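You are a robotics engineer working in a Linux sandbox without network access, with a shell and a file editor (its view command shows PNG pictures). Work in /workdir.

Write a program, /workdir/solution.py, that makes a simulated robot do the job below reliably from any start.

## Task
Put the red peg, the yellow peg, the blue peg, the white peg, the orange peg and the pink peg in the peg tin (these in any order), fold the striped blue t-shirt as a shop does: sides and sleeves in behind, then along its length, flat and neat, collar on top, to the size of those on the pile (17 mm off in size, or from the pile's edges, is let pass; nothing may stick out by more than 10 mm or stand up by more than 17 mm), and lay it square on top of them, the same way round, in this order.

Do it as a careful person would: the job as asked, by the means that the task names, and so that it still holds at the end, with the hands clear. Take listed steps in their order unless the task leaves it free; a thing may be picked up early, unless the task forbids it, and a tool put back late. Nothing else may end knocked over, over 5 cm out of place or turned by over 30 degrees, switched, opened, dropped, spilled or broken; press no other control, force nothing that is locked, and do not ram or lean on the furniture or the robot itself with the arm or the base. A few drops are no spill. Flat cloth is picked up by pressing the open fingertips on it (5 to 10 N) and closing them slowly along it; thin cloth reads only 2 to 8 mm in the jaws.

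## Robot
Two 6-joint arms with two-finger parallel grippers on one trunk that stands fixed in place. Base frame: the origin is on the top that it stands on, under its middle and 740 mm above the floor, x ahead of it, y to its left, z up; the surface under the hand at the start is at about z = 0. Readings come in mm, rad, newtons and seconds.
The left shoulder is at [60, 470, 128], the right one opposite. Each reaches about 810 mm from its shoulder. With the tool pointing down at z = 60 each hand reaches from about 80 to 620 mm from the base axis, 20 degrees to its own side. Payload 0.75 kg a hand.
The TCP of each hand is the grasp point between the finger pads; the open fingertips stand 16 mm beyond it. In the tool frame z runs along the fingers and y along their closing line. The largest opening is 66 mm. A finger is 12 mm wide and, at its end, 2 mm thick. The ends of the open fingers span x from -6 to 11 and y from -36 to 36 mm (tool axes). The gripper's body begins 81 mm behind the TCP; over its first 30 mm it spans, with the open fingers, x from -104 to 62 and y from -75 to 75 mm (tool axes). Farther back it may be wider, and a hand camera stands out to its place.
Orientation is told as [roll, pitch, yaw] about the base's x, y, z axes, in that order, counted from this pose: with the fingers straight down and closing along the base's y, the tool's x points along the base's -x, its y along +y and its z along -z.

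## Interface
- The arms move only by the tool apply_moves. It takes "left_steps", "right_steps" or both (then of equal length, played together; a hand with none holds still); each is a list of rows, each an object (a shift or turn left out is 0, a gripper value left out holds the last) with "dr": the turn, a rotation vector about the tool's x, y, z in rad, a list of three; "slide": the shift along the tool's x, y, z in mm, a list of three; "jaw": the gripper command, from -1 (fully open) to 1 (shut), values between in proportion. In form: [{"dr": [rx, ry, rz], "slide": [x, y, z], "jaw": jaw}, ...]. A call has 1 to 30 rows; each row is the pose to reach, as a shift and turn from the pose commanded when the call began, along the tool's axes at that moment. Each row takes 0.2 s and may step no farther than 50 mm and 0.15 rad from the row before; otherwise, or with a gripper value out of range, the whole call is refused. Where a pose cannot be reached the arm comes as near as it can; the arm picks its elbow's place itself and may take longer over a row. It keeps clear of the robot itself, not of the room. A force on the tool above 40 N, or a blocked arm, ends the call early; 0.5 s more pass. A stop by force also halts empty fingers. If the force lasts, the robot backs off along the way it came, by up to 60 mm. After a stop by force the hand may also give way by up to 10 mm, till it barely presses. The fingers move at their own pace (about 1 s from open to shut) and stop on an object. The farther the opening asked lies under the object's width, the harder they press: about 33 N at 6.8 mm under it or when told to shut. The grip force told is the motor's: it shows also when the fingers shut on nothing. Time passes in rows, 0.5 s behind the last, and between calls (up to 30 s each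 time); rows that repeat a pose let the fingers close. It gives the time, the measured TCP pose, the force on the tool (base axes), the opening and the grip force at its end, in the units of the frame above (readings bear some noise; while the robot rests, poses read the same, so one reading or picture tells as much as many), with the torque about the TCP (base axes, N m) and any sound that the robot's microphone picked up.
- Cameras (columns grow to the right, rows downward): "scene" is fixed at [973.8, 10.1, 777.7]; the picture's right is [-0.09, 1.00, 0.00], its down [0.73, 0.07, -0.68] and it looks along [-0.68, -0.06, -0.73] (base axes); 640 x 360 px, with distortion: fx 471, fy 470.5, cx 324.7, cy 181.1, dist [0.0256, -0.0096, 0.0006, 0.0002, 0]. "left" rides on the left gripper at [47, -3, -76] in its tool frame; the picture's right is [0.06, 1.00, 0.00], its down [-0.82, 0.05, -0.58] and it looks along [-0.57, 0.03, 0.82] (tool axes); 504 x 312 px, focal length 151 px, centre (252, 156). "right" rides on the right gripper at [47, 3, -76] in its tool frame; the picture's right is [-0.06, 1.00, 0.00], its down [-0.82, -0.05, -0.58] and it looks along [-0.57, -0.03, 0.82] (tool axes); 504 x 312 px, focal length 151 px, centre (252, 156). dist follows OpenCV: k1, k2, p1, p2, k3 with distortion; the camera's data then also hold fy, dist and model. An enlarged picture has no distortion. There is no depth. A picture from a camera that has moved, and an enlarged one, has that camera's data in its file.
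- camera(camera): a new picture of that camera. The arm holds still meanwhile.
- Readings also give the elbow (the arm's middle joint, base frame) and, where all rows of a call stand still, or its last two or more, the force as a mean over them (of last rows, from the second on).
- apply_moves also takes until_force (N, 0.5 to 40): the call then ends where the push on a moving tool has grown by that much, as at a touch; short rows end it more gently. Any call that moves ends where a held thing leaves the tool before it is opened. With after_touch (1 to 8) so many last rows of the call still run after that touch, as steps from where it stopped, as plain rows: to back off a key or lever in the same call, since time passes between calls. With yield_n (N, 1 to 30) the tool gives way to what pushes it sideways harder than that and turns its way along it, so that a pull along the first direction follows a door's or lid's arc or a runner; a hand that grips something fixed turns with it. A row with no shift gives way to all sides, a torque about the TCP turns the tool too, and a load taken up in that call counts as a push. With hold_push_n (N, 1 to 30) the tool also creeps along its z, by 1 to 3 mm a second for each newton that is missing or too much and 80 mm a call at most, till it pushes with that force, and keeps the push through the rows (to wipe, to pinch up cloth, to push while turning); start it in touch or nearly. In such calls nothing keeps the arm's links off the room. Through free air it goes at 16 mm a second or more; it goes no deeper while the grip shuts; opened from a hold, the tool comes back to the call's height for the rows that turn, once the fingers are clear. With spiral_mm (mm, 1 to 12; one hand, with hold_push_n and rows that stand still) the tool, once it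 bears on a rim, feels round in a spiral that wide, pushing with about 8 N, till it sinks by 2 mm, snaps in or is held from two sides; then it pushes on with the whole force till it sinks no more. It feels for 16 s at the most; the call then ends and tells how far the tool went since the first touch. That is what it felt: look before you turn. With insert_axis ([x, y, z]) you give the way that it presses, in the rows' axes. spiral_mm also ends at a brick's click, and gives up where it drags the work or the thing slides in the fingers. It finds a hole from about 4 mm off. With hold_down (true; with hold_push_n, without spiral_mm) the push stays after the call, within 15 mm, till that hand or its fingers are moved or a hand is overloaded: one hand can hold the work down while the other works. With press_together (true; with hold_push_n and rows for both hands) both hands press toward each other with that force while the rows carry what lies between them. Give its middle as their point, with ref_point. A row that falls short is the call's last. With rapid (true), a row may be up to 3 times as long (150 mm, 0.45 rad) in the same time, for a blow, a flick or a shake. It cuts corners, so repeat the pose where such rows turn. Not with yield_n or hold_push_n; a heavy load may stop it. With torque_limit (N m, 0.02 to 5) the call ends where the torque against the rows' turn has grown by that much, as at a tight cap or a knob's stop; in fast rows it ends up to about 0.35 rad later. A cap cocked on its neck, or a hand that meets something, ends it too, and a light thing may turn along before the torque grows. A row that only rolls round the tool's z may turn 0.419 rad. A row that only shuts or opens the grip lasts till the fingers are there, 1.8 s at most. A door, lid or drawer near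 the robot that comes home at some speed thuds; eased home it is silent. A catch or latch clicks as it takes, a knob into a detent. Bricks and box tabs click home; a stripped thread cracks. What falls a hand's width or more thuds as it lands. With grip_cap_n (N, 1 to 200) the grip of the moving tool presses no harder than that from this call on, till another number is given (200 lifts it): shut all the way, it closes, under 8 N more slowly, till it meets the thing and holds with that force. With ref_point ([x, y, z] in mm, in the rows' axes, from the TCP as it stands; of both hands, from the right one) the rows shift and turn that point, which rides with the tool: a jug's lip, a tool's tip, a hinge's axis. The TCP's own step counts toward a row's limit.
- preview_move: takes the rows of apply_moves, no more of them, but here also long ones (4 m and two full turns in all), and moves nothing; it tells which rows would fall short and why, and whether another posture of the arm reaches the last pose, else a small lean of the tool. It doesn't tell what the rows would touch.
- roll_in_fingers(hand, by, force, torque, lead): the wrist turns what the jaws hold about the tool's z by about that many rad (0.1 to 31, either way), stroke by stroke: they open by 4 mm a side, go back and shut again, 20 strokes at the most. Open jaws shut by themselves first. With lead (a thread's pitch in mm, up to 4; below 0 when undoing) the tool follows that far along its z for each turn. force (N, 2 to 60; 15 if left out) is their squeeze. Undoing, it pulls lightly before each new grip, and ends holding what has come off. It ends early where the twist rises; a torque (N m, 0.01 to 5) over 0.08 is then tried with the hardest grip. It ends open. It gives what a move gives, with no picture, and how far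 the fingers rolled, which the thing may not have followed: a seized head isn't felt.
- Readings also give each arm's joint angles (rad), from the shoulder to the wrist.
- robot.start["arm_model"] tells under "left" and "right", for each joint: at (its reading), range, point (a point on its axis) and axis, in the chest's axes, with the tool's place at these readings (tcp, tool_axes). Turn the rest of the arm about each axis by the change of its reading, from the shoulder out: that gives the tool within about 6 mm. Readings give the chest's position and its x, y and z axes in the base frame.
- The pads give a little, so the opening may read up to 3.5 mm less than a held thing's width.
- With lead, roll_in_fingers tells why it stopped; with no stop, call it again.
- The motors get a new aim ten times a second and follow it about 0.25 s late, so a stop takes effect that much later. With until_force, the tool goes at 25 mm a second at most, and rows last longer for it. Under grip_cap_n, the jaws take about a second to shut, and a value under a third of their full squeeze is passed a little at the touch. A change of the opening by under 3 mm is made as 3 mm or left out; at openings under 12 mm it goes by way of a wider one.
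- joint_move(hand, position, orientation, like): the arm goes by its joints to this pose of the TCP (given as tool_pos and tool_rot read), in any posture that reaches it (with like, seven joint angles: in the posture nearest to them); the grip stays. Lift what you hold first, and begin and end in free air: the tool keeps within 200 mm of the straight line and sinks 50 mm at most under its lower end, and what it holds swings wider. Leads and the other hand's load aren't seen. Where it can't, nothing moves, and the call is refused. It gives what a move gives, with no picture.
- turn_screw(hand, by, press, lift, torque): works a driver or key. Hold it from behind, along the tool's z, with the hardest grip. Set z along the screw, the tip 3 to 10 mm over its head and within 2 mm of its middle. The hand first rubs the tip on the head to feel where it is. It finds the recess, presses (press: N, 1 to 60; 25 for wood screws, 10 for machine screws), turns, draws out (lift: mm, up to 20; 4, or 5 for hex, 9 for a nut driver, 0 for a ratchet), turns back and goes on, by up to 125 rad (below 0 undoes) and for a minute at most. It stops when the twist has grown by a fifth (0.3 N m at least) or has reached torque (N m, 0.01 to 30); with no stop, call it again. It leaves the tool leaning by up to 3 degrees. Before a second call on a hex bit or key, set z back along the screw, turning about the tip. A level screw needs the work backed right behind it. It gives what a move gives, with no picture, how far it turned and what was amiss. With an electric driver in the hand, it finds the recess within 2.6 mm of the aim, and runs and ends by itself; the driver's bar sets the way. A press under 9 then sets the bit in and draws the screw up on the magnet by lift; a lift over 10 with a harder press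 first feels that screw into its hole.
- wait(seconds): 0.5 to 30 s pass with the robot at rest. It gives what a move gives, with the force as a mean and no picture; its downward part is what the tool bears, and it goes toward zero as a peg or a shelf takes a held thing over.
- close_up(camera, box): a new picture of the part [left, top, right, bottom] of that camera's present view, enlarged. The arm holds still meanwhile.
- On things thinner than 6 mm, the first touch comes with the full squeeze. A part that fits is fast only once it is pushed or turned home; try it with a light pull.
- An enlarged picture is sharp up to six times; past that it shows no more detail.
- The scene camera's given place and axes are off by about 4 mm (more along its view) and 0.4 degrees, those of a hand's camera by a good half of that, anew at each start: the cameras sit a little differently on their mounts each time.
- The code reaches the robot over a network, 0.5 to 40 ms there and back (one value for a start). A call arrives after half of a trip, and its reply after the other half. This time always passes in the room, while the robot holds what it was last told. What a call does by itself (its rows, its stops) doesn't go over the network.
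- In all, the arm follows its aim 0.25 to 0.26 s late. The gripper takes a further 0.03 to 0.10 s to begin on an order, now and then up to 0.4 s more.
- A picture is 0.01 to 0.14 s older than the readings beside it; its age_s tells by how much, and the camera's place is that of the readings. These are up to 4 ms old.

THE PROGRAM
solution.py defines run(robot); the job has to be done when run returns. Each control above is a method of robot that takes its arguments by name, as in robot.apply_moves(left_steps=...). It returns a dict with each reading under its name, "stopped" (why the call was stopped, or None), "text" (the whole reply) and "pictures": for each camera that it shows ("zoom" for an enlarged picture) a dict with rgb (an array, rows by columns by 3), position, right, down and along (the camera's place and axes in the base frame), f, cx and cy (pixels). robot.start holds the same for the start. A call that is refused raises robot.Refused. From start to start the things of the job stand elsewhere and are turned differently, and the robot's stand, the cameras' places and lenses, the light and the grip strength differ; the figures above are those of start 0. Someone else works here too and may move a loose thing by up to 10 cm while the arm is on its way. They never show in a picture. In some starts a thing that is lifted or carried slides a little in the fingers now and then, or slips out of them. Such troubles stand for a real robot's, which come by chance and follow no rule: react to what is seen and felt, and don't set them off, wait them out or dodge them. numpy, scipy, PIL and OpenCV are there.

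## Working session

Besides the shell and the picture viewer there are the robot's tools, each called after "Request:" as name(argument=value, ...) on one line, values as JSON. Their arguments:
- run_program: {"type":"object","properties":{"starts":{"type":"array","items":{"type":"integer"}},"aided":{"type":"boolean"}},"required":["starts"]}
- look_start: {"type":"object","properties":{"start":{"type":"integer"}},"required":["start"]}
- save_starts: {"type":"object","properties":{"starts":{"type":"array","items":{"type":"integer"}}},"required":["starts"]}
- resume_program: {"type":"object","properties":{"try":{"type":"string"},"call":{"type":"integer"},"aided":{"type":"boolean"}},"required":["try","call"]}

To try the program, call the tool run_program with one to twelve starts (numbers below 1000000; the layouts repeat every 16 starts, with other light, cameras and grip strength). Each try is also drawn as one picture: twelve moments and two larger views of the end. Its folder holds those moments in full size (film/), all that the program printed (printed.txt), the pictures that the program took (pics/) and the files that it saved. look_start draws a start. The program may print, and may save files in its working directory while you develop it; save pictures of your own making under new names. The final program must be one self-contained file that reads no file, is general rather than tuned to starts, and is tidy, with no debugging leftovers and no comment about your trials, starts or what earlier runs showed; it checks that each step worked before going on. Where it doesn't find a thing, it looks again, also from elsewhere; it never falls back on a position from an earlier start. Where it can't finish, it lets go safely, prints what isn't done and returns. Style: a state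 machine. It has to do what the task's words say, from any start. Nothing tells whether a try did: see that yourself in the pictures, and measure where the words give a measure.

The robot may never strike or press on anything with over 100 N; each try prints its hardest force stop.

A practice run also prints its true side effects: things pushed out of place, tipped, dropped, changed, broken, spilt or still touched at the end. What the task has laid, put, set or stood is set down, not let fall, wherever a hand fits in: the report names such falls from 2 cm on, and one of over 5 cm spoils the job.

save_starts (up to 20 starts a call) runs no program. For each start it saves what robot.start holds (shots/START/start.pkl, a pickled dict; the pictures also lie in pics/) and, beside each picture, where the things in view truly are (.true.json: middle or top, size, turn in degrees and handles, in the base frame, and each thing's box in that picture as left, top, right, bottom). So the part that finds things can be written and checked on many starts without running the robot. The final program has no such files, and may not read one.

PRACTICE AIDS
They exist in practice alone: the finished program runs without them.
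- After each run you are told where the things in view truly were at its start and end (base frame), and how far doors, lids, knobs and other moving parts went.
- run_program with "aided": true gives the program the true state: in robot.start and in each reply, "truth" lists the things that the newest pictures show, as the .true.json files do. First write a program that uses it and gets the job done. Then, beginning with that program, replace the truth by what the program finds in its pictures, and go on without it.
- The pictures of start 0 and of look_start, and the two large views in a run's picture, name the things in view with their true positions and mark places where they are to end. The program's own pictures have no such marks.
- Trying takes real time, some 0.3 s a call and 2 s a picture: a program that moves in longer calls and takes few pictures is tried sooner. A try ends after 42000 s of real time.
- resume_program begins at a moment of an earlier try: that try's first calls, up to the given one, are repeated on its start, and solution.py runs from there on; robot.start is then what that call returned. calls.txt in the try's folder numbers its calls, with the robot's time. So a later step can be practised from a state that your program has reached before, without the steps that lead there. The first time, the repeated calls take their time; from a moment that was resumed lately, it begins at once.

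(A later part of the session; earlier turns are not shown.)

```bash
cd /workdir; ls; ls dev dev/parts dev/cache runs; for d in runs/007_*; do echo == $d; ls $d $d/pics | head -40; cat $d/log.txt | cut -c1-220 | tail -30; done
```

```text
dev
pics
runs
shots
solution.py
start0
dev:
__pycache__
build.py
cache
cal1.py
cal12.pkl
cal15.pkl
cal2.py
cal28.pkl
cal3.py
cal7.pkl
core.py
harness.py
kin.py
lib0.py
m.png
m0.png
m1.png
mont.py
ortho.py
parts
reg.py
sag.py
tmpl.py

dev/cache:
12.pkl
28.pkl
7.pkl

dev/parts:
10_head.py
20_arm.py
30_view.py
40_shirt.py
50_survey.py

runs:
002_start1
003_start12
004_start12
005_start12
006_start12
006_start15
006_start28
006_start7
007_start12
007_start28
007_start7
== runs/007_start12
runs/007_start12:
calls.txt
film
film.png
log.txt
pics
printed.txt
solution.py

runs/007_start12/pics:
000_left.json
000_left.png
000_right.json
000_right.png
000_scene.json
000_scene.png
003_scene.json
003_scene.png
005_left.json
005_left.png
008_left.json
008_left.png
010_left.json
010_left.png
012_left.json
012_left.png
015_left.json
015_left.png
017_left.json
017_left.png
021_right.json
021_right.png
023_right.json
023_right.png
025_right.json
025_right.png
028_right.json
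028_right.png
030_right.json
030_right.png
cal 12 [0.8 1.5 0.3 0.6 0.7 1.7 1.2 1.2 0.3 1.1 2.  4.1] [565.3 110.    0. ] 0.5927442274993068
   [-0.  -0.3  0.7  3.6  1.8 -1.4] [ 0.5 -0.5 -2. ] [ 1.4 -0.5  1.9]
   [-0.5 -0.1 -0.2  4.4 -1.6 -1.6] [-0.8 -0.7 -3.1] [0.5 0.7 2.5]
over t=40.8 rt=134 r p=[160.    9.7  11. ] e=[-1.3 -1.1 -4. ] er=[-0.3  0.1 -0.1] F=[0.8 1.2 4. ] w=66.0
over t=40.8 rt=134 l p=[544.7  11.   14.6] e=[-3.7 -3.8 -0.4] er=[-0.   0.  -0.6] F=[ 1.  -1.9  3.8] w=66.0
press t=42.4 rt=164 r p=[159.9  11.4   2.1] e=[-1.5  0.6 -0.9] er=[-0.1  0.1 -0.1] F=[-0.3 -1.4 18.4] w=65.5
press t=42.4 rt=164 l p=[547.9  12.    8.5] e=[-0.4 -2.8  5.5] er=[ 0.  -1.2 -1. ] F=[  6.4 -10.8  16.4] w=66.0
shut t=50.5 rt=344 r p=[160.4  13.2   2. ] e=[-0.9  2.4 -1. ] er=[ 0.3  0.1 -0.2] F=[ 0.5  6.6 16.8] w=3.2
shut t=50.5 rt=344 l p=[547.7  12.5   8.4] e=[-0.6 -2.3  5.4] er=[ 0.1 -1.2 -1.1] F=[ 0.1 -2.1 16.4] w=7.0
  T  top 27.0 open 0.9 own [[567, -33, 3], [568, 236, 2], [221, 324, 2], [212, -122, 3]] neck [133.0, 71.0, 2.0] 
== runs/007_start28
runs/007_start28:
calls.txt
film
film.png
log.txt
pics
printed.txt
solution.py

runs/007_start28/pics:
000_left.json
000_left.png
000_right.json
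000_right.png
000_scene.json
000_scene.png
003_scene.json
003_scene.png
005_left.json
005_left.png
008_left.json
008_left.png
010_left.json
010_left.png
012_left.json
012_left.png
015_left.json
015_left.png
017_left.json
017_left.png
021_right.json
021_right.png
023_right.json
023_right.png
025_right.json
025_right.png
028_right.json
028_right.png
030_right.json
030_right.png
cal 12 [0.4 2.1 0.2 1.  0.6 1.1 0.5 0.5 0.9 1.3 2.4 2.6] [565.1 108.    0. ] 0.26075460828645713
   [-0.2 -0.5  0.8  3.5  2.  -1.2] [ 0.5 -0.1 -0.2] [ 3.5 -0.7 -0.3]
   [-0.6 -0.4 -0.   4.6 -1.5 -1.6] [-1.7 -1.7 -1.8] [-0.1 -0.5  0.7]
== runs/007_start7
runs/007_start7:
calls.txt
film
film.png
log.txt
pics
printed.txt
solution.py

runs/007_start7/pics:
000_left.json
000_left.png
000_right.json
000_right.png
000_scene.json
000_scene.png
003_scene.json
003_scene.png
005_left.json
005_left.png
008_left.json
008_left.png
010_left.json
010_left.png
012_left.json
012_left.png
015_left.json
015_left.png
017_left.json
017_left.png
021_right.json
021_right.png
023_right.json
023_right.png
025_right.json
025_right.png
028_right.json
028_right.png
030_right.json
030_right.png
cal 12 [1.1 0.6 1.4 0.3 0.5 0.8 0.6 1.  0.8 0.3 1.6 0.9] [617.4 100.7   0. ] 0.05085636525336584
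   [ 0.9 -0.6  0.3 -2.7 -0.4  0.3] [-0.6  2.  -0.7] [-0.4  1.9 -0.1]
   [-0.8 -0.2 -0.1  2.1  0.3  0.8] [-0.  -1.7 -1.7] [ 0.3 -0.5  1.3]
over t=38.3 rt=121 l p=[546.2 158.1  13.7] e=[-1.1 -2.5 -1.3] er=[ 0.1  0.1 -0.4] F=[ 1.7 -0.6  3.3] w=66.0
press t=39.9 rt=146 l p=[546.1 159.4   5.6] e=[-1.3 -1.2  2.6] er=[ 0.  -0.3 -0.3] F=[-3.7  1.6 16.7] w=66.0
shut t=47.3 rt=284 l p=[546.1 159.2   5.6] e=[-1.3 -1.4  2.6] er=[ 0.  -0.3 -0.3] F=[-1.5 -0.1 17.5] w=6.5
```

```bash
cd /workdir/dev; cat parts/10_head.py parts/20_arm.py
```

```text
"""Puts six pegs in their tin, folds a t-shirt and lays it on the pile."""
from collections import namedtuple

import cv2
import numpy as np
from scipy.spatial.transform import Rotation

# Lengths are in mm, in the base frame. A hand's pose is that of its fingertips.

UP = np.array([0.0, 0.0, 1.0])
FINGERS_DOWN = np.diag([-1.0, 1.0, -1.0])
SHOULDERS = {"left": np.array([60.0, 470.0, 128.0]), "right": np.array([60.0, -470.0, 128.0])}
UPPER_ARM, FOREARM, HAND, TIP = 305.9, 300.1, 216.0, 16.0
FULL_OPENING = 66.0

Pose = namedtuple("Pose", "p R")
Step = namedtuple("Step", "pose opening press", defaults=(None, 0.0))


class Trouble(Exception):
    """A step of the job did not work."""


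def turn(vector):
    return Rotation.from_rotvec(vector).as_matrix()


def turn_between(a, b):
    return Rotation.from_matrix(b @ a.T).as_rotvec()


def heading(degrees):
    return np.array([np.cos(np.radians(degrees)), np.sin(np.radians(degrees)), 0.0])


def bearing(vector):
    return float(np.degrees(np.arctan2(vector[1], vector[0])))


def wrap(degrees, period=360.0):
    return (degrees + period / 2) % period - period / 2


def at(point, z):
    return np.array([point[0], point[1], z], float)


def attitude(yaw, lean=0.0, toward=None):
    """Fingers down, turned by yaw, then leaning their tips toward a bearing (default: yaw)."""
    axis = np.cross(heading(yaw if toward is None else toward), UP)
    return turn(np.radians(lean) * axis) @ turn(np.radians(yaw) * UP) @ FINGERS_DOWN


def blend(a, b, t):
    return Pose(a.p + t * (b.p - a.p), turn(t * turn_between(a.R, b.R)) @ a.R)


class Frame:
    """A place and a bearing on the table."""

    def __init__(self, origin, yaw):
        self.origin, self.yaw = at(origin, 0.0), float(yaw)
        self.u, self.v = heading(yaw), heading(yaw + 90)

    def point(self, u, v, z=0.0):
        return self.origin + u * self.u + v * self.v + z * UP

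    def local(self, points):
        d = np.asarray(points, float)[..., :2] - self.origin[:2]
        return np.stack([d @ self.u[:2], d @ self.v[:2]], -1)

    def moved(self, u=0.0, v=0.0, yaw=0.0):
        return Frame(self.point(u, v), self.yaw + yaw)


# ---------------------------------------------------------------- the arms

class Arm:
    """One arm's model: the errors of its readings, its sag and its friction."""

    COMPLIANCE = np.array([9.2, 6.5, 8.6, 15.0, 18.0, 50.0]) * 1e-6     # rad per N mm
    FRICTION = np.array([4.0, 11.0, 10.0, 3.0, 3.0, 6.0]) * 1e-3        # rad of lag

    def __init__(self, side):
        self.side, self.shoulder = side, SHOULDERS[side]
        self.offsets, self.shift, self.mount = np.zeros(6), np.zeros(3), np.zeros(6)
        self.lag = np.zeros(6)
        self.trim = np.zeros(6)
        self.aim = self.goal = None
        self.opening = FULL_OPENING

    def skeleton(self, pose):
        """The six joint axes and a point on each, elbow up."""
        wrist = pose.p - HAND * pose.R[:, 2]
        span = wrist - self.shoulder
        length = min(np.linalg.norm(span), UPPER_ARM + FOREARM - 1.0)
        out = heading(bearing(span))
        rise = np.arctan2(span[2], span @ out) + np.arccos(
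            (UPPER_ARM ** 2 + length ** 2 - FOREARM ** 2) / (2 * UPPER_ARM * length))
        elbow = self.shoulder + UPPER_ARM * (np.cos(rise) * out + np.sin(rise) * UP)
        across, along = np.cross(UP, out), (wrist - elbow) / np.linalg.norm(wrist - elbow)
        pitch = np.cross(along, pose.R[:, 2])
        pitch /= max(np.linalg.norm(pitch), 1e-6)
        return (np.array([UP, across, across, along, pitch, pose.R[:, 2]]),
                np.array([self.shoulder, self.shoulder, elbow, wrist, wrist, wrist]))

    def jacobian(self, pose, point=None):
        axes, pivots = self.skeleton(pose)
        return np.hstack([np.cross(axes, (pose.p if point is None else point) - pivots), axes]).T

    def bent(self, pose, angles):
        """The pose after each joint has turned by a further small angle."""
        p, R = pose
        for axis, pivot, angle in list(zip(*self.skeleton(pose), angles))[::-1]:
            step = turn(axis * angle)
            p, R = pivot + step @ (p - pivot), step @ R
        return Pose(p, R)

    def stretch(self, pose):
        return np.linalg.norm(pose.p - HAND * pose.R[:, 2] - self.shoulder)

    def truly(self, read):
        p, R = self.bent(read, self.offsets)
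        return Pose(p + self.shift, R)

    def as_read(self, true):
        read = true
        for _ in range(3):
            p, R = self.truly(read)
            read = Pose(read.p + true.p - p, true.R @ R.T @ read.R)
        return read

    def camera(self, read, view):
        """A view of this hand's camera, put where the camera truly is."""
        true = self.truly(read)
        back = true.R @ read.R.T
        position = true.p + back @ (view.position - read.p) + true.R @ self.mount[:3]
        return view.placed(position, turn(true.R @ self.mount[3:]) @ back @ view.axes)

    def sag(self, pose):
        axes, pivots = self.skeleton(pose)
        lever = lambda joint, arm: -axes[joint] @ np.cross(arm, UP)
        upper, fore, hand = pivots[2] - pivots[1], pivots[3] - pivots[2], 100 * pose.R[:, 2]
        return 1e-6 * np.array([
            0.0,
            2000 + 42.4 * lever(1, upper) + 23.7 * lever(1, fore) + 45 * lever(1, hand),
            4500 + 7.0 * lever(2, fore) + 62 * lever(2, hand),
            180 * lever(3, hand), 90 * lever(4, hand), 0.0])

    def advance(self, step):
        """The pose to command so that the fingertips come to this step's pose and press."""
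        read = self.as_read(step.pose)
        jacobian = self.jacobian(read)
        way = np.r_[step.pose.p - self.goal.p, turn_between(self.goal.R, step.pose.R)]
        rates = np.linalg.solve(jacobian.T @ jacobian + 1e-3 * np.eye(6), jacobian.T @ way)
        self.lag = np.clip(self.lag + rates / 0.006, -1.0, 1.0)
        self.goal = step.pose
        load = self.COMPLIANCE * (jacobian[:3].T @ (-step.press * UP))
        p, R = self.bent(read, self.FRICTION * self.lag - self.sag(read) + load)
        return Pose(p + self.trim[:3], turn(self.trim[3:]) @ R)


class Rig:
    """Moves the hands through true poses and takes their pictures."""

    def __init__(self, robot):
        self.robot, self.reply = robot, robot.start
        self.arms = {side: Arm(side) for side in SHOULDERS}
        for side in self.arms:
            self.resync(side)

    def read(self, side):
        R = Rotation.from_euler("xyz", self.reply[side + "_tool_rot"]).as_matrix() @ FINGERS_DOWN
        return Pose(np.array(self.reply[side + "_tool_pos"], float) + TIP * R[:, 2], R)

    def pose(self, side):
        return self.arms[side].truly(self.read(side))

    def goal(self, side):
        return self.arms[side].goal

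    def width(self, side):
        return float(self.reply[side + "_gripper_width"])

    def resync(self, side):
        """Works the commanded pose out of the readings, where it is not known."""
        arm, read = self.arms[side], self.read(side)
        axes, pivots = arm.skeleton(read)
        torques = np.cross(axes, pivots[3] - pivots) @ np.array(self.reply[side + "_contact_force"])
        arm.aim = arm.bent(read, -arm.sag(read) - arm.COMPLIANCE * torques)
        arm.goal = arm.truly(read)

    def jump(self, side, pose):
        """Goes by the joints to a pose in free air; the commanded pose is then known exactly."""
        arm = self.arms[side]
        arm.trim[:] = 0.0
        aim = arm.advance(Step(pose))
        angles = Rotation.from_matrix(aim.R @ FINGERS_DOWN).as_euler("xyz")
        self.reply = self.robot.joint_move(
            hand=side, position=(aim.p - TIP * aim.R[:, 2]).tolist(), orientation=angles.tolist(),
            like=[0.0, 0.0, 0.0, 1.5, 0.0, 1.4, 0.0])
        arm.aim = aim
        if self.reply["stopped"]:
            self.resync(side)
            raise Trouble(f"the {side} arm was stopped: {self.reply['stopped']}")

    def play(self, paths, **options):
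        """Plays one list of steps for each hand, all of one length, a step to a row."""
        count = len(next(iter(paths.values())))
        for first in range(0, count, 30):
            rows = {}
            for side, steps in paths.items():
                arm = self.arms[side]
                origin, axes = arm.aim.p - TIP * arm.aim.R[:, 2], arm.aim.R
                rows[side + "_steps"] = []
                for step in steps[first:first + 30]:
                    arm.aim = arm.advance(step)
                    row = {"slide": (axes.T @ (arm.aim.p - TIP * arm.aim.R[:, 2] - origin)).tolist(),
                           "dr": Rotation.from_matrix(axes.T @ arm.aim.R).as_rotvec().tolist()}
                    if step.opening is not None:
                        arm.opening = step.opening
                        row["jaw"] = float(np.clip(1 - 2 * step.opening / FULL_OPENING, -1, 1))
                    rows[side + "_steps"].append(row)
            self.reply = self.robot.apply_moves(**rows, **options)
            if self.reply["stopped"]:
                for side in paths:
                    self.resync(side)
                raise Trouble(f"a move was stopped: {self.reply['stopped']}")

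    def line(self, routes, pace=30.0):
        """Steps along straight legs between each hand's waypoints, the hands keeping time."""
        last = {side: self.goal(side) for side in routes}
        paths = {side: [] for side in routes}
        for leg in zip(*routes.values()):
            ends = {side: end if isinstance(end, Step) else Step(end) for side, end in zip(routes, leg)}
            count = max(max(np.linalg.norm(end.pose.p - last[side].p) / pace,
                            np.linalg.norm(turn_between(last[side].R, end.pose.R)) / 0.11)
                        for side, end in ends.items())
            count = max(1, int(np.ceil(count)))
            for side, end in ends.items():
                paths[side] += [end._replace(pose=blend(last[side], end.pose, (i + 1) / count))
                                for i in range(count)]
                last[side] = end.pose
        return paths

    def go(self, routes, pace=30.0, **options):
        self.play(self.line(routes, pace), **options)

    def picture(self, camera, box=None):
        """A new picture, or an enlarged part of one, from where the camera truly is."""
        if box is None:
            view = View(self.robot.camera(camera=camera)["pictures"][camera])
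        else:
            view = View(self.robot.close_up(camera=camera, box=[int(b) for b in box])["pictures"]["zoom"])
        return view

    def look(self, side):
        self.reply = self.robot.wait(seconds=0.5)
        return self.arms[side].camera(self.read(side), self.picture(side))
```

```bash
cd /workdir/dev; cat parts/30_view.py parts/40_shirt.py parts/50_survey.py
```

```text
# ---------------------------------------------------------------- pictures

class View:
    """A picture and its camera."""

    def __init__(self, picture):
        self.picture = picture
        self.rgb = np.ascontiguousarray(picture["rgb"])
        self.position = np.array(picture["position"], float)
        self.axes = np.stack([picture["right"], picture["down"], picture["along"]], 1).astype(float)
        self.focal = np.array([picture["f"], picture.get("fy", picture["f"])], float)
        self.centre = np.array([picture["cx"], picture["cy"]], float) - 0.5
        self.dist = picture.get("dist")

    def placed(self, position, axes):
        view = View(self.picture)
        view.position, view.axes = position, axes
        return view

    def project(self, points):
        local = (np.asarray(points, float) - self.position) @ self.axes
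        depth = np.maximum(local[..., 2], 1e-3)
        x, y = np.clip(local[..., 0] / depth, -3, 3), np.clip(local[..., 1] / depth, -3, 3)
        if self.dist is not None:
            k1, k2, p1, p2, k3 = self.dist[:5]
            r2 = np.minimum(x * x + y * y, 2.0)
            gain = 1 + r2 * (k1 + r2 * (k2 + r2 * k3))
            x, y = (x * gain + 2 * p1 * x * y + p2 * (r2 + 2 * x * x),
                    y * gain + 2 * p2 * x * y + p1 * (r2 + 2 * y * y))
        pixels = np.stack([x, y], -1) * self.focal + self.centre
        return np.where(local[..., 2:] > 5, pixels, -99.0)

    def sample(self, image, points, free=None):
        """An image's values at these points in space, and where they are seen."""
        pixels = self.project(points).astype(np.float32)
        free = np.ones(image.shape[:2], np.float32) if free is None else free
        warp = lambda source: cv2.remap(source, pixels[..., 0], pixels[..., 1], cv2.INTER_LINEAR)
        return warp(image), warp(free) > 0.99


def past_fingers():
    """The part of a hand's picture that the open fingers leave free."""
    free = np.ones((312, 504), np.float32)
    finger = np.array([[206, 116], [207, 145], [160, 312], [0, 312], [0, 147], [70, 140], [130, 139]])
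    cv2.fillPoly(free, [finger], 0.0)
    cv2.fillPoly(free, [np.c_[504 - finger[:, 0], finger[:, 1]]], 0.0)
    return cv2.erode(free, np.ones((7, 7), np.uint8))


PAST_FINGERS = past_fingers()


def blue_and_wood(rgb):
    """How far each pixel is blue cloth, and how far wood; white is neither."""
    rgb = rgb.astype(np.float32)
    chroma = (rgb[..., 2] - rgb[..., 0]) / (rgb.sum(2) + 30)
    return np.dstack([np.clip((chroma - 0.02) / 0.14, 0, 1), np.clip((-chroma - 0.05) / 0.05, 0, 1)])


class Sheet:
    """A grid of points on a level plane: rows go along a frame's u, columns along its v."""

    def __init__(self, frame, u_range, v_range, step, z):
        self.frame, self.step, self.corner = frame, step, np.array([u_range[0], v_range[0]], float)
        self.u, self.v = np.meshgrid(np.arange(*u_range, step), np.arange(*v_range, step), indexing="ij")
        self.points = frame.origin + self.u[..., None] * frame.u + self.v[..., None] * frame.v + z * UP

    def draw(self, outline):
        """The share of each cell that a polygon, given in the frame, covers."""
        fine = np.zeros((4 * self.u.shape[0], 4 * self.u.shape[1]), np.uint8)
        cells = ((np.asarray(outline, float) - self.corner) / self.step * 4 + 1.5)[:, ::-1]
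        cv2.fillPoly(fine, [np.round(cells * 16).astype(np.int32)], 255, shift=4)
        return cv2.resize(fine, self.u.shape[::-1], interpolation=cv2.INTER_AREA).astype(np.float32) / 255


def register(view, free, sheet, pattern, usable):
    """The camera pose from which a picture fits a pattern on the table, and how sure that is."""
    image, start = blue_and_wood(view.rgb), view
    for blur in (24, 24, 18, 18, 12, 12, 12, 6, 6, 6, 3, 3, 3, 2, 2, 2):
        seen, known = view.sample(image, sheet.points, free)
        rays = sheet.points - view.position
        distance = np.linalg.norm(rays, axis=2)
        steepness = -rays[..., 2] / distance
        known = (known & usable & (steepness > 0.3)).astype(np.float32)
        smooth = lambda a: cv2.GaussianBlur(a, (0, 0), blur / sheet.step)
        cover = smooth(known)[..., None] + 1e-6
        a, b = smooth(seen * known[..., None]) / cover, smooth(pattern * known[..., None]) / cover
        du, dv = np.gradient((a + b) / (2 * sheet.step), axis=(0, 1))
        used = (known > 0) & (cover[..., 0] > 0.7) & ((du ** 2 + dv ** 2).sum(2) > 1e-6)
        if used.sum() < 300:
            return None
        ray = rays[used]
        slope = du[used][..., None] * sheet.frame.u + dv[used][..., None] * sheet.frame.v
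        slope[..., 2] = -np.einsum("nck,nk->nc", slope, ray) / ray[:, 2:]
        jacobian = np.concatenate([slope, np.cross(ray[:, None], slope)], 2).reshape(-1, 6)
        misfit = (a - b)[used]
        weight = (steepness[used] * 250 / np.maximum(distance[used], 200))[:, None] ** 2
        weight = (weight / (1 + (misfit / 0.25) ** 2)).ravel()
        information = jacobian.T @ (jacobian * weight[:, None])
        prior = np.diag([15.0 ** -2] * 3 + [0.08 ** -2] * 3) * 0.04 * (blur / sheet.step) ** 2
        moved = np.r_[view.position - start.position, turn_between(start.axes, view.axes)]
        change = np.linalg.solve(information + prior, jacobian.T @ (misfit.ravel() * weight) - prior @ moved)
        view = view.placed(view.position + change[:3], turn(change[3:]) @ view.axes)
    return view, information, float(np.sqrt(np.mean(misfit ** 2)))


# ---------------------------------------------------------------- the open shirt

# The shirt's frame: the origin is in the middle of the hem, u runs from the collar to the hem.
HALF_OUTLINE = np.array([[0, 166.5], [-260, 167.5], [-261.5, 170], [-249, 204], [-337, 259], [-341, 259.5],
                         [-346, 255], [-403, 157], [-436, 71], [-441, 64], [-450, 54.5], [-441, 39],
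                         [-436.5, 20], [-435, 0]])
OUTLINE = np.vstack([HALF_OUTLINE, HALF_OUTLINE[-2::-1] * [1, -1]])
STRIPES, STRIPE_WIDTH, STRIPE_REACH = -141.5 - 28.1 * np.arange(7), 14.7, 131.5
CLOTH_TOP = 2.5


def shirt_pattern(frame, step=2.0):
    """A sheet round the open shirt, what blue_and_wood gives on it, and the part worth comparing."""
    sheet = Sheet(frame, (-490, 40), (-300, 300), step, CLOTH_TOP)
    cloth = sheet.draw(OUTLINE)
    half = np.array([[-1, -1], [-1, 1], [1, 1], [1, -1]]) * [STRIPE_WIDTH / 2, STRIPE_REACH]
    white = sum(sheet.draw(half + [u, 0]) for u in STRIPES)
    near = cv2.dilate(cloth, np.ones((int(50 / step),) * 2, np.uint8)) > 0.5
    return sheet, np.dstack([cloth - white, 1 - cloth]), near


def find_open_shirt(view, free=None):
    """The frame of the open shirt in a picture and how well it fits (0 to 1), by trying all turns."""
    table = Sheet(Frame((0, 0), 0), (-200, 1000), (-700, 1000), 5.0, CLOTH_TOP)
    image, known = view.sample(blue_and_wood(view.rgb), table.points, free)
    image = (image[..., 0] - image[..., 1]) * known

    def match(yaw):
        sheet = Sheet(Frame((0, 0), 0), (-360, 360), (-360, 360), table.step, 0)
        spin = turn(np.radians(yaw) * UP)[:2, :2].T
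        cloth = sheet.draw((OUTLINE + [225, 0]) @ spin)
        half = np.array([[-1, -1], [-1, 1], [1, 1], [1, -1]]) * [STRIPE_WIDTH / 2, STRIPE_REACH]
        white = sum(sheet.draw((half + [u + 225, 0]) @ spin) for u in STRIPES)
        rim = cv2.dilate(cloth, np.ones((13, 13), np.uint8)) - cloth
        mask = cloth - 1.5 * white - rim
        _, score, _, (column, row) = cv2.minMaxLoc(cv2.matchTemplate(image, mask, cv2.TM_CCORR))
        middle = table.corner - sheet.corner + table.step * np.array([row, column])
        return score / (cloth - white + rim).sum(), yaw, tuple(middle)

    yaw = max(match(yaw) for yaw in np.arange(-180.0, 180.0, 6.0))[1]
    score, yaw, middle = max(match(yaw + d) for d in np.arange(-4.0, 4.1, 1.0))
    return Frame(middle, yaw).moved(225), score


def frame_seen_from(frame, view, fitted):
    """Where a frame lies if a camera stands as in view, given that it fits the frame from fitted."""
    points = []
    for point in (frame.point(-225 + u, v, CLOTH_TOP) for u in (-150, 150) for v in (-120, 120)):
        ray = view.axes @ fitted.axes.T @ (point - fitted.position)
        points.append(view.position + ray * (CLOTH_TOP - view.position[2]) / ray[2])
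    along = points[2] + points[3] - points[0] - points[1]
    across = points[1] + points[3] - points[0] - points[2]
    return Frame(np.mean(points, 0), bearing(along + np.cross(across, UP))).moved(225)


Sighting = namedtuple("Sighting", "side read told fitted information")


def calibrate(rig, sightings, shirt):
    """Fits both arms' errors and the shirt's place to the sightings; gives the shirt and the misfits."""
    spread = np.r_[np.tile(np.r_[np.radians([1.2, 0.6, 0.9, 3.0, 1.6, 1.6]), [2.5] * 3,
                                 [2.0] * 3, np.radians([0.3] * 3)], 2), 7.0, 7.0, np.radians(0.6)]
    floor = np.diag([0.7 ** 2] * 3 + [np.radians(0.12) ** 2] * 3)
    middle, x = shirt.point(-225, 0), np.zeros(len(spread))
    for _ in range(5):
        normal, gradient, misfits = np.diag(spread ** -2), -x / spread ** 2, []
        spin = turn(x[32] * UP)
        for s in sightings:
            arm, block = rig.arms[s.side], 15 * list(rig.arms).index(s.side)
            position = middle + spin @ (s.fitted.position - middle) + at(x[30:], 0)
            expected = arm.camera(s.read, s.told)
            error = np.r_[position - expected.position, turn_between(expected.axes, spin @ s.fitted.axes)]
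            jacobian = np.zeros((6, len(x)))
            jacobian[:, block:block + 6] = arm.jacobian(s.read, s.told.position)
            jacobian[:3, block + 6:block + 9] = np.eye(3)
            jacobian[:3, block + 9:block + 12] = jacobian[3:, block + 12:block + 15] = s.read.R
            jacobian[:2, 30:32] = -np.eye(2)
            jacobian[:, 32] = -np.r_[np.cross(UP, position - middle), UP]
            weight = np.linalg.inv(floor + 4.0 * np.linalg.inv(s.information))
            misfits.append(float(error @ weight @ error))
            weight /= 1 + misfits[-1] / 60
            normal += jacobian.T @ weight @ jacobian
            gradient += jacobian.T @ weight @ error
        x += np.linalg.solve(normal, gradient)
        for arm, values in zip(rig.arms.values(), (x[:15].copy(), x[15:30].copy())):
            arm.offsets, arm.shift, arm.mount = values[:6], values[6:9], values[9:]
    return Frame(middle[:2] + x[30:32], shirt.yaw + np.degrees(x[32])).moved(225), misfits


# ---------------------------------------------------------------- finding the bearings

PARKED = {"left": Pose(np.array([300.0, 560.0, 230.0]), attitude(0)),
          "right": Pose(np.array([300.0, -500.0, 230.0]), attitude(0))}
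MOST_STRETCH = 575.0


def within_reach(arm, point, yaw, toward=None, lean=0.0, most=60.0):
    """The pose at a point that leans as little as the arm allows, or None."""
    toward = bearing(point - arm.shoulder) if toward is None else toward
    for angle in np.arange(lean, most + 0.1, 1.0):
        pose = Pose(np.asarray(point, float), attitude(yaw, angle, toward))
        axes, _ = arm.skeleton(pose)
        if arm.stretch(pose) <= MOST_STRETCH and axes[3] @ axes[5] > -0.5:
            return pose
    return None


def sight_shirt(rig, side, shirt):
    """Takes pictures of the open shirt from several poses of one hand and registers them."""
    arm, pattern, sightings = rig.arms[side], shirt_pattern(shirt), []
    near = 40.0 if side == "left" else -80.0
    for u, v, z, spin, lean in ((-240, near, 200, 0, 0), (-290, near, 150, 75, 0), (-180, near, 130, 30, 25),
                                (-160, near, 170, -40, 0), (-250, near, 130, -90, 0), (-300, near, 110, -30, 20)):
        target = shirt.point(u, v)
        toward = bearing(target - arm.shoulder)
        for angle in np.arange(lean, 50.0, 3.0):
            R = attitude(toward + spin, angle, toward)
            gaze = R @ [-0.2, 0.0, 1.0]
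            pose = Pose(target + gaze * z / gaze[2], R)
            if arm.stretch(pose) < MOST_STRETCH:
                break
        try:
            rig.jump(side, pose)
        except rig.robot.Refused:
            continue
        told = rig.picture(side)
        fit = register(told, PAST_FINGERS, *pattern)
        if fit is not None and fit[2] < 0.3:
            sightings.append(Sighting(side, rig.read(side), told, fit[0], fit[1]))
    return sightings
```

```bash
cd /workdir/dev; cat harness.py; cat ../solution.py; cat build.py; cat mont.py
```

```text
import os,pickle,time,re,sys
sys.path.insert(0,'/workdir/dev')
from core import *
np.set_printoptions(precision=1,suppress=True,linewidth=200)
T0=time.time()
def number(): return int(re.search(r'start(\d+)',os.getcwd()).group(1))
def log(*a):
    with open('log.txt','a') as f: print(*a,file=f)
def state(rig,tag,sides=('left','right')):
    for s in sides:
        p=rig.pose(s);g=rig.goal(s)
        log(f"{tag} t={rig.reply['clock']} rt={time.time()-T0:.0f} {s[0]} p={p.p} e={p.p-g.p} er={np.degrees(turn_between(g.R,p.R))} F={np.array(rig.reply[s+'_contact_force'])} w={rig.width(s)}")
def snap(rig,c=(340,100,60),half=380,tag=''):
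    v=View(rig.cam); uv=v.project(np.array(c,float)); d=(np.array(c)-v.position)@v.axes[:,2]
    w=min(half*v.focal[0]/d,320);h=w*9/16
    u=np.clip(uv[0],w,640-w); vv=np.clip(uv[1],h,360-h)
    r=rig.robot.close_up(camera='scene',box=[int(u-w),int(vv-h),int(u+w),int(vv+h)])
    truth(r,tag)
def truth(r,tag=''):
    for t in r.get('truth') or []:
        if 'striped' in t['name']: log('  T',tag,'top',t['top_z'],'open',t['lies_open'],'own',np.array(t['own_corners']).astype(int).tolist(),'neck',t['neck'],{k:v for k,v in t.items() if k not in('name','box','centre','top_z','lies_open','own_corners','neck','corners')} or '')
def setup(robot):
    rig=Rig(robot); rig.cam=robot.start['pictures']['scene']; fn=f'/workdir/dev/cache/{number()}.pkl'
    for s in rig.arms: rig.jump(s,PARKED[s])
    if os.path.exists(fn):
        (o,y),vals=pickle.load(open(fn,'rb')); shirt=Frame(o,y)
        for a,v in zip(rig.arms.values(),vals): a.offsets,a.shift,a.mount=v
    else:
        v=rig.picture('scene'); f,sc=find_open_shirt(v); f=frame_seen_from(f,v,register(v,None,*shirt_pattern(f))[0]); S=[]
        for s in rig.arms:
            S+=sight_shirt(rig,s,f); rig.jump(s,PARKED[s])
        shirt,m=calibrate(rig,S,f); log('cal',len(S),np.array(m),shirt.origin,shirt.yaw)
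        pickle.dump(((shirt.origin,shirt.yaw),[(a.offsets,a.shift,a.mount) for a in rig.arms.values()]),open(fn,'wb'))
    for a in rig.arms.values(): log('  ',np.degrees(a.offsets),a.shift,a.mount[:3])
    for s in rig.arms: rig.arms[s].goal=rig.pose(s)
    return rig,shirt
def keep(rig,name,extra=None):
    pickle.dump((rig.arms,rig.cam,extra),open(name+'.pkl','wb')); log('keep',name,'t',rig.reply['clock'])
def restore(robot,fn):
    rig=Rig(robot); rig.arms,rig.cam,extra=pickle.load(open(fn,'rb')); return rig,extra
def raised(pose,dz): return Pose(pose.p+dz*UP,pose.R)
def pinch(rig,poses,opening=66,press=7,rows=8,shot=False):
    for s,p in poses.items(): rig.jump(s,raised(p,70))
    rig.go({s:[Step(raised(p,12),opening),Step(raised(p,12),opening)] for s,p in poses.items()},pace=20); state(rig,'over',poses)
    for s,p in poses.items():
        e=p.p+12*UP-rig.pose(s).p; rig.arms[s].trim[:2]+=0.8*e[:2]
    rig.play({s:[Step(raised(p,5)),Step(p),Step(p,None,press/2),Step(p,None,press),Step(p,None,press)] for s,p in poses.items()}); state(rig,'press',poses)
    if shot:
        for s in poses: rig.picture(s)
    rig.play({s:[Step(p,o,press) for o in np.linspace(opening,0,rows+1)[1:]] for s,p in poses.items()}); state(rig,'shut',poses)
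    if shot:
        for s in poses: rig.picture(s)
def release(rig,sides,opening=66,dz=80):
    rig.play({s:[Step(rig.goal(s),o) for o in (opening/3,2*opening/3,opening)] for s in sides})
    rig.go({s:[raised(rig.goal(s),dz)] for s in sides},pace=20)
def park(rig):
    for s in rig.arms: rig.jump(s,PARKED[s])
import sys; sys.path.insert(0,'/workdir/dev')
from harness import *
def fold_under(rig,shirt,sg,opening=66,extra=0):
    L,R=rig.arms['left'],rig.arms['right']; v=sg*95
    def poses(dv,z):
        a=shirt.point(-405,v-sg*dv,z); b=shirt.point(-18,v-sg*dv,z)
        return {'right':within_reach(R,a,shirt.yaw),'left':within_reach(L,b,shirt.yaw,shirt.yaw,lean=25)}
    P=poses(0,3)
    if sg>0: P['right']=within_reach(R,P['right'].p,bearing(P['right'].p-R.shoulder)-25,bearing(P['right'].p-R.shoulder)-25)
    pinch(rig,P,opening,shot=True); snap(rig)
    def path(*w): 
        Q=[poses(*a) for a in w]; return {s:[q[s] for q in Q] for s in P}
    rig.go(path((10,25),(60,80)),pace=20); snap(rig)
    rig.go(path((110,150),(130,165)),pace=20); state(rig,'top'); snap(rig)
    rig.go(path((125,135),(65,75)),pace=20); snap(rig)
    rig.go(path((0-extra,14)),pace=20); state(rig,'laid'); snap(rig)
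    release(rig,P); park(rig); snap(rig)
def flip(rig,shirt):
    L,R=rig.arms['left'],rig.arms['right']; y=shirt.origin[1]
    def poses(x,z):
        return {'left':within_reach(L,np.array([x,y+120,z]),-90,-90),'right':within_reach(R,np.array([x,y-120,z]),90,90)}
    def path(*w): 
        Q=[poses(*a) for a in w]; return {s:[q[s] for q in Q] for s in Q[0]}
    x0=shirt.point(-392,0)[0]
    pinch(rig,poses(x0,3),50,shot=True); snap(rig)
    rig.go(path((x0,100),(x0,250)),pace=30); snap(rig,half=500)
    rig.go(path((160,400)),pace=30); state(rig,'top'); snap(rig,(300,100,200),half=500)
    rig.go(path((190,350),(350,200)),pace=30); snap(rig,half=500)
    rig.go(path((470,80),(550,15)),pace=30); state(rig,'laid'); snap(rig)
    release(rig,rig.arms); park(rig); snap(rig)
def tests(rig,shirt):
    for u,v,yaw,op,pr in ((-70,60,0,66,7),(-70,60,0,66,12),(-80,150,0,50,7)):
        p=Pose(shirt.point(u,v,3),attitude(yaw,15)); pinch(rig,{'left':p},op,pr,shot=True)
        rig.go({'left':[raised(p,60)]},pace=20); snap(rig,p.p,200)
        rig.go({'left':[raised(p,10)]},pace=20); release(rig,['left']); snap(rig,p.p,200)
def run(robot):
    rig,shirt=setup(robot); n=number()
    if n==12:
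        fold_under(rig,shirt,-1); fold_under(rig,shirt,1)
    if n==28: flip(rig,shirt)
    if n==7: tests(rig,shirt)
import glob,sys
src=''.join(open(f).read() for f in sorted(glob.glob('/workdir/dev/parts/*.py')))
open('/workdir/dev/core.py','w').write(src)
if len(sys.argv)>1:
    extra=''.join('\n\n'+open('/workdir/dev/'+f).read() for f in sys.argv[1:] if f!='final')
    open('/workdir/solution.py','w').write(src+extra)
import sys,glob,cv2,numpy as np,os
# mont.py run [pattern] [cols] [width] [first] [last]
run=sys.argv[1]
if run=='last': run=sorted(glob.glob('/workdir/runs/*'))[-1]
elif not os.path.isdir(run): run=sorted(glob.glob('/workdir/runs/%s*'%run))[0]
pat=sys.argv[2] if len(sys.argv)>2 else 'pics/*.png'
cols=int(sys.argv[3]) if len(sys.argv)>3 else 3
W=int(sys.argv[4]) if len(sys.argv)>4 else 480
fs=[f for f in sorted(glob.glob(run+'/'+pat)) if not os.path.basename(f).startswith('000_')]
if len(sys.argv)>5: fs=fs[int(sys.argv[5]):int(sys.argv[6]) if len(sys.argv)>6 else None]
ims=[]
H=None
for f in fs:
    im=cv2.imread(f)
    if H is None: H=int(W*im.shape[0]/im.shape[1])
    im=cv2.resize(im,(W,H),interpolation=cv2.INTER_AREA)
    cv2.putText(im,os.path.basename(f)[:-4],(3,14),0,0.5,(0,255,255),1,cv2.LINE_AA); ims.append(im)
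while len(ims)%cols: ims.append(np.zeros_like(ims[0]))
cv2.imwrite('/workdir/dev/m.png',np.vstack([np.hstack(ims[i:i+cols]) for i in range(0,len(ims),cols)]))
print(run,len(fs))
```

```bash
cd /workdir; ls runs/007_start12/pics | grep png | tail -8; ls runs/007_start7/pics | grep png | tail -5; tail -12 runs/007_start12/calls.txt | cut -c1-200; cat runs/007_start12/printed.txt | cut -c1-600 | tail -20
```

```text
028_right.png
030_right.png
032_right.png
040_right.png
041_left.png
044_right.png
045_left.png
046_zoom.png
028_right.png
030_right.png
032_right.png
038_left.png
041_left.png
28 32.1 s camera
29 34.8 s joint_move
30 37.3 s joint_move
31 39.5 s joint_move
32 40.8 s apply_moves
33 42.4 s apply_moves
34 42.5 s camera
35 42.5 s camera
36 50.5 s apply_moves
37 50.5 s camera
38 50.6 s camera
39 50.6 s close_up
  File "solution.py", line 39, in run
    fold_under(rig,shirt,-1); fold_under(rig,shirt,1)
    ~~~~~~~~~~^^^^^^^^^^^^^^
  File "solution.py", line 13, in fold_under
    rig.go(path((10,25),(60,80)),pace=20); snap(rig)
    ~~~~~~^^^^^^^^^^^^^^^^^^^^^^^^^^^^^^^
  File "/workdir/dev/core.py", line 247, in go
    self.play(self.line(routes, pace), **options)
    ~~~~~~~~~^^^^^^^^^^^^^^^^^^^^^^^^^^^^^^^^^^^^
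  File "/workdir/dev/core.py", line 224, in play
    self.reply = self.robot.apply_moves(**rows, **options)
                 ~~~~~~~~~~~~~~~~~~~~~~^^^^^^^^^^^^^^^^^^^
           ~~~~~~~~~~~~^^
Refused: row 1 steps farther than a row can; nothing moved
```

View /workdir/runs/007_start12/film.png

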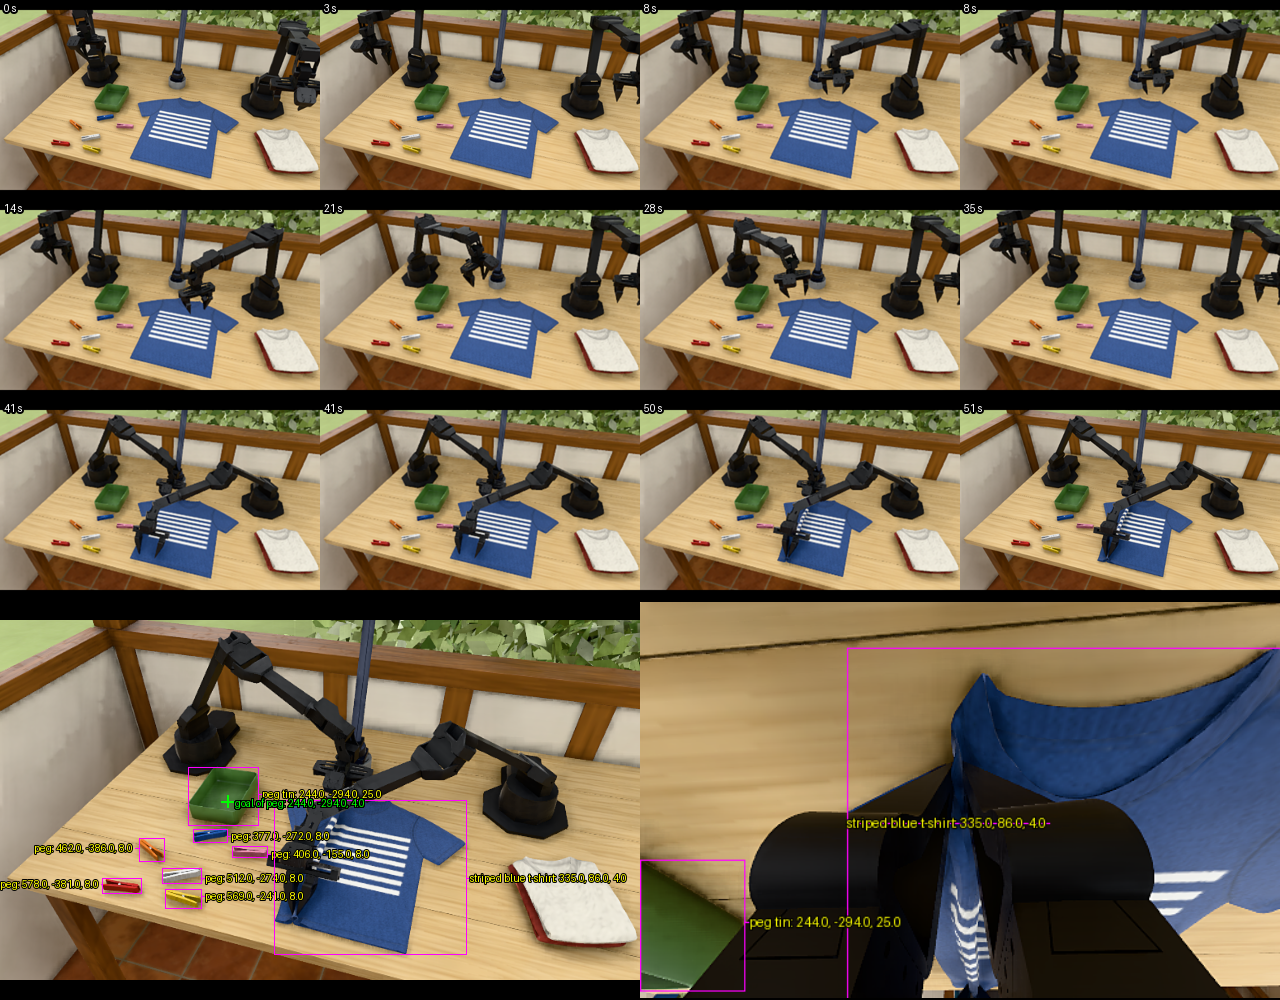

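```bash
cd /workdir; python3 dev/mont.py 007_start12 'pics/04*.png' 2 640; cp dev/m.png dev/m0.png;  python3 dev/mont.py 007_start7 'pics/0[34][18]_left.png' 2 640
```

```text
/workdir/runs/007_start12 5
/workdir/runs/007_start7 2
```

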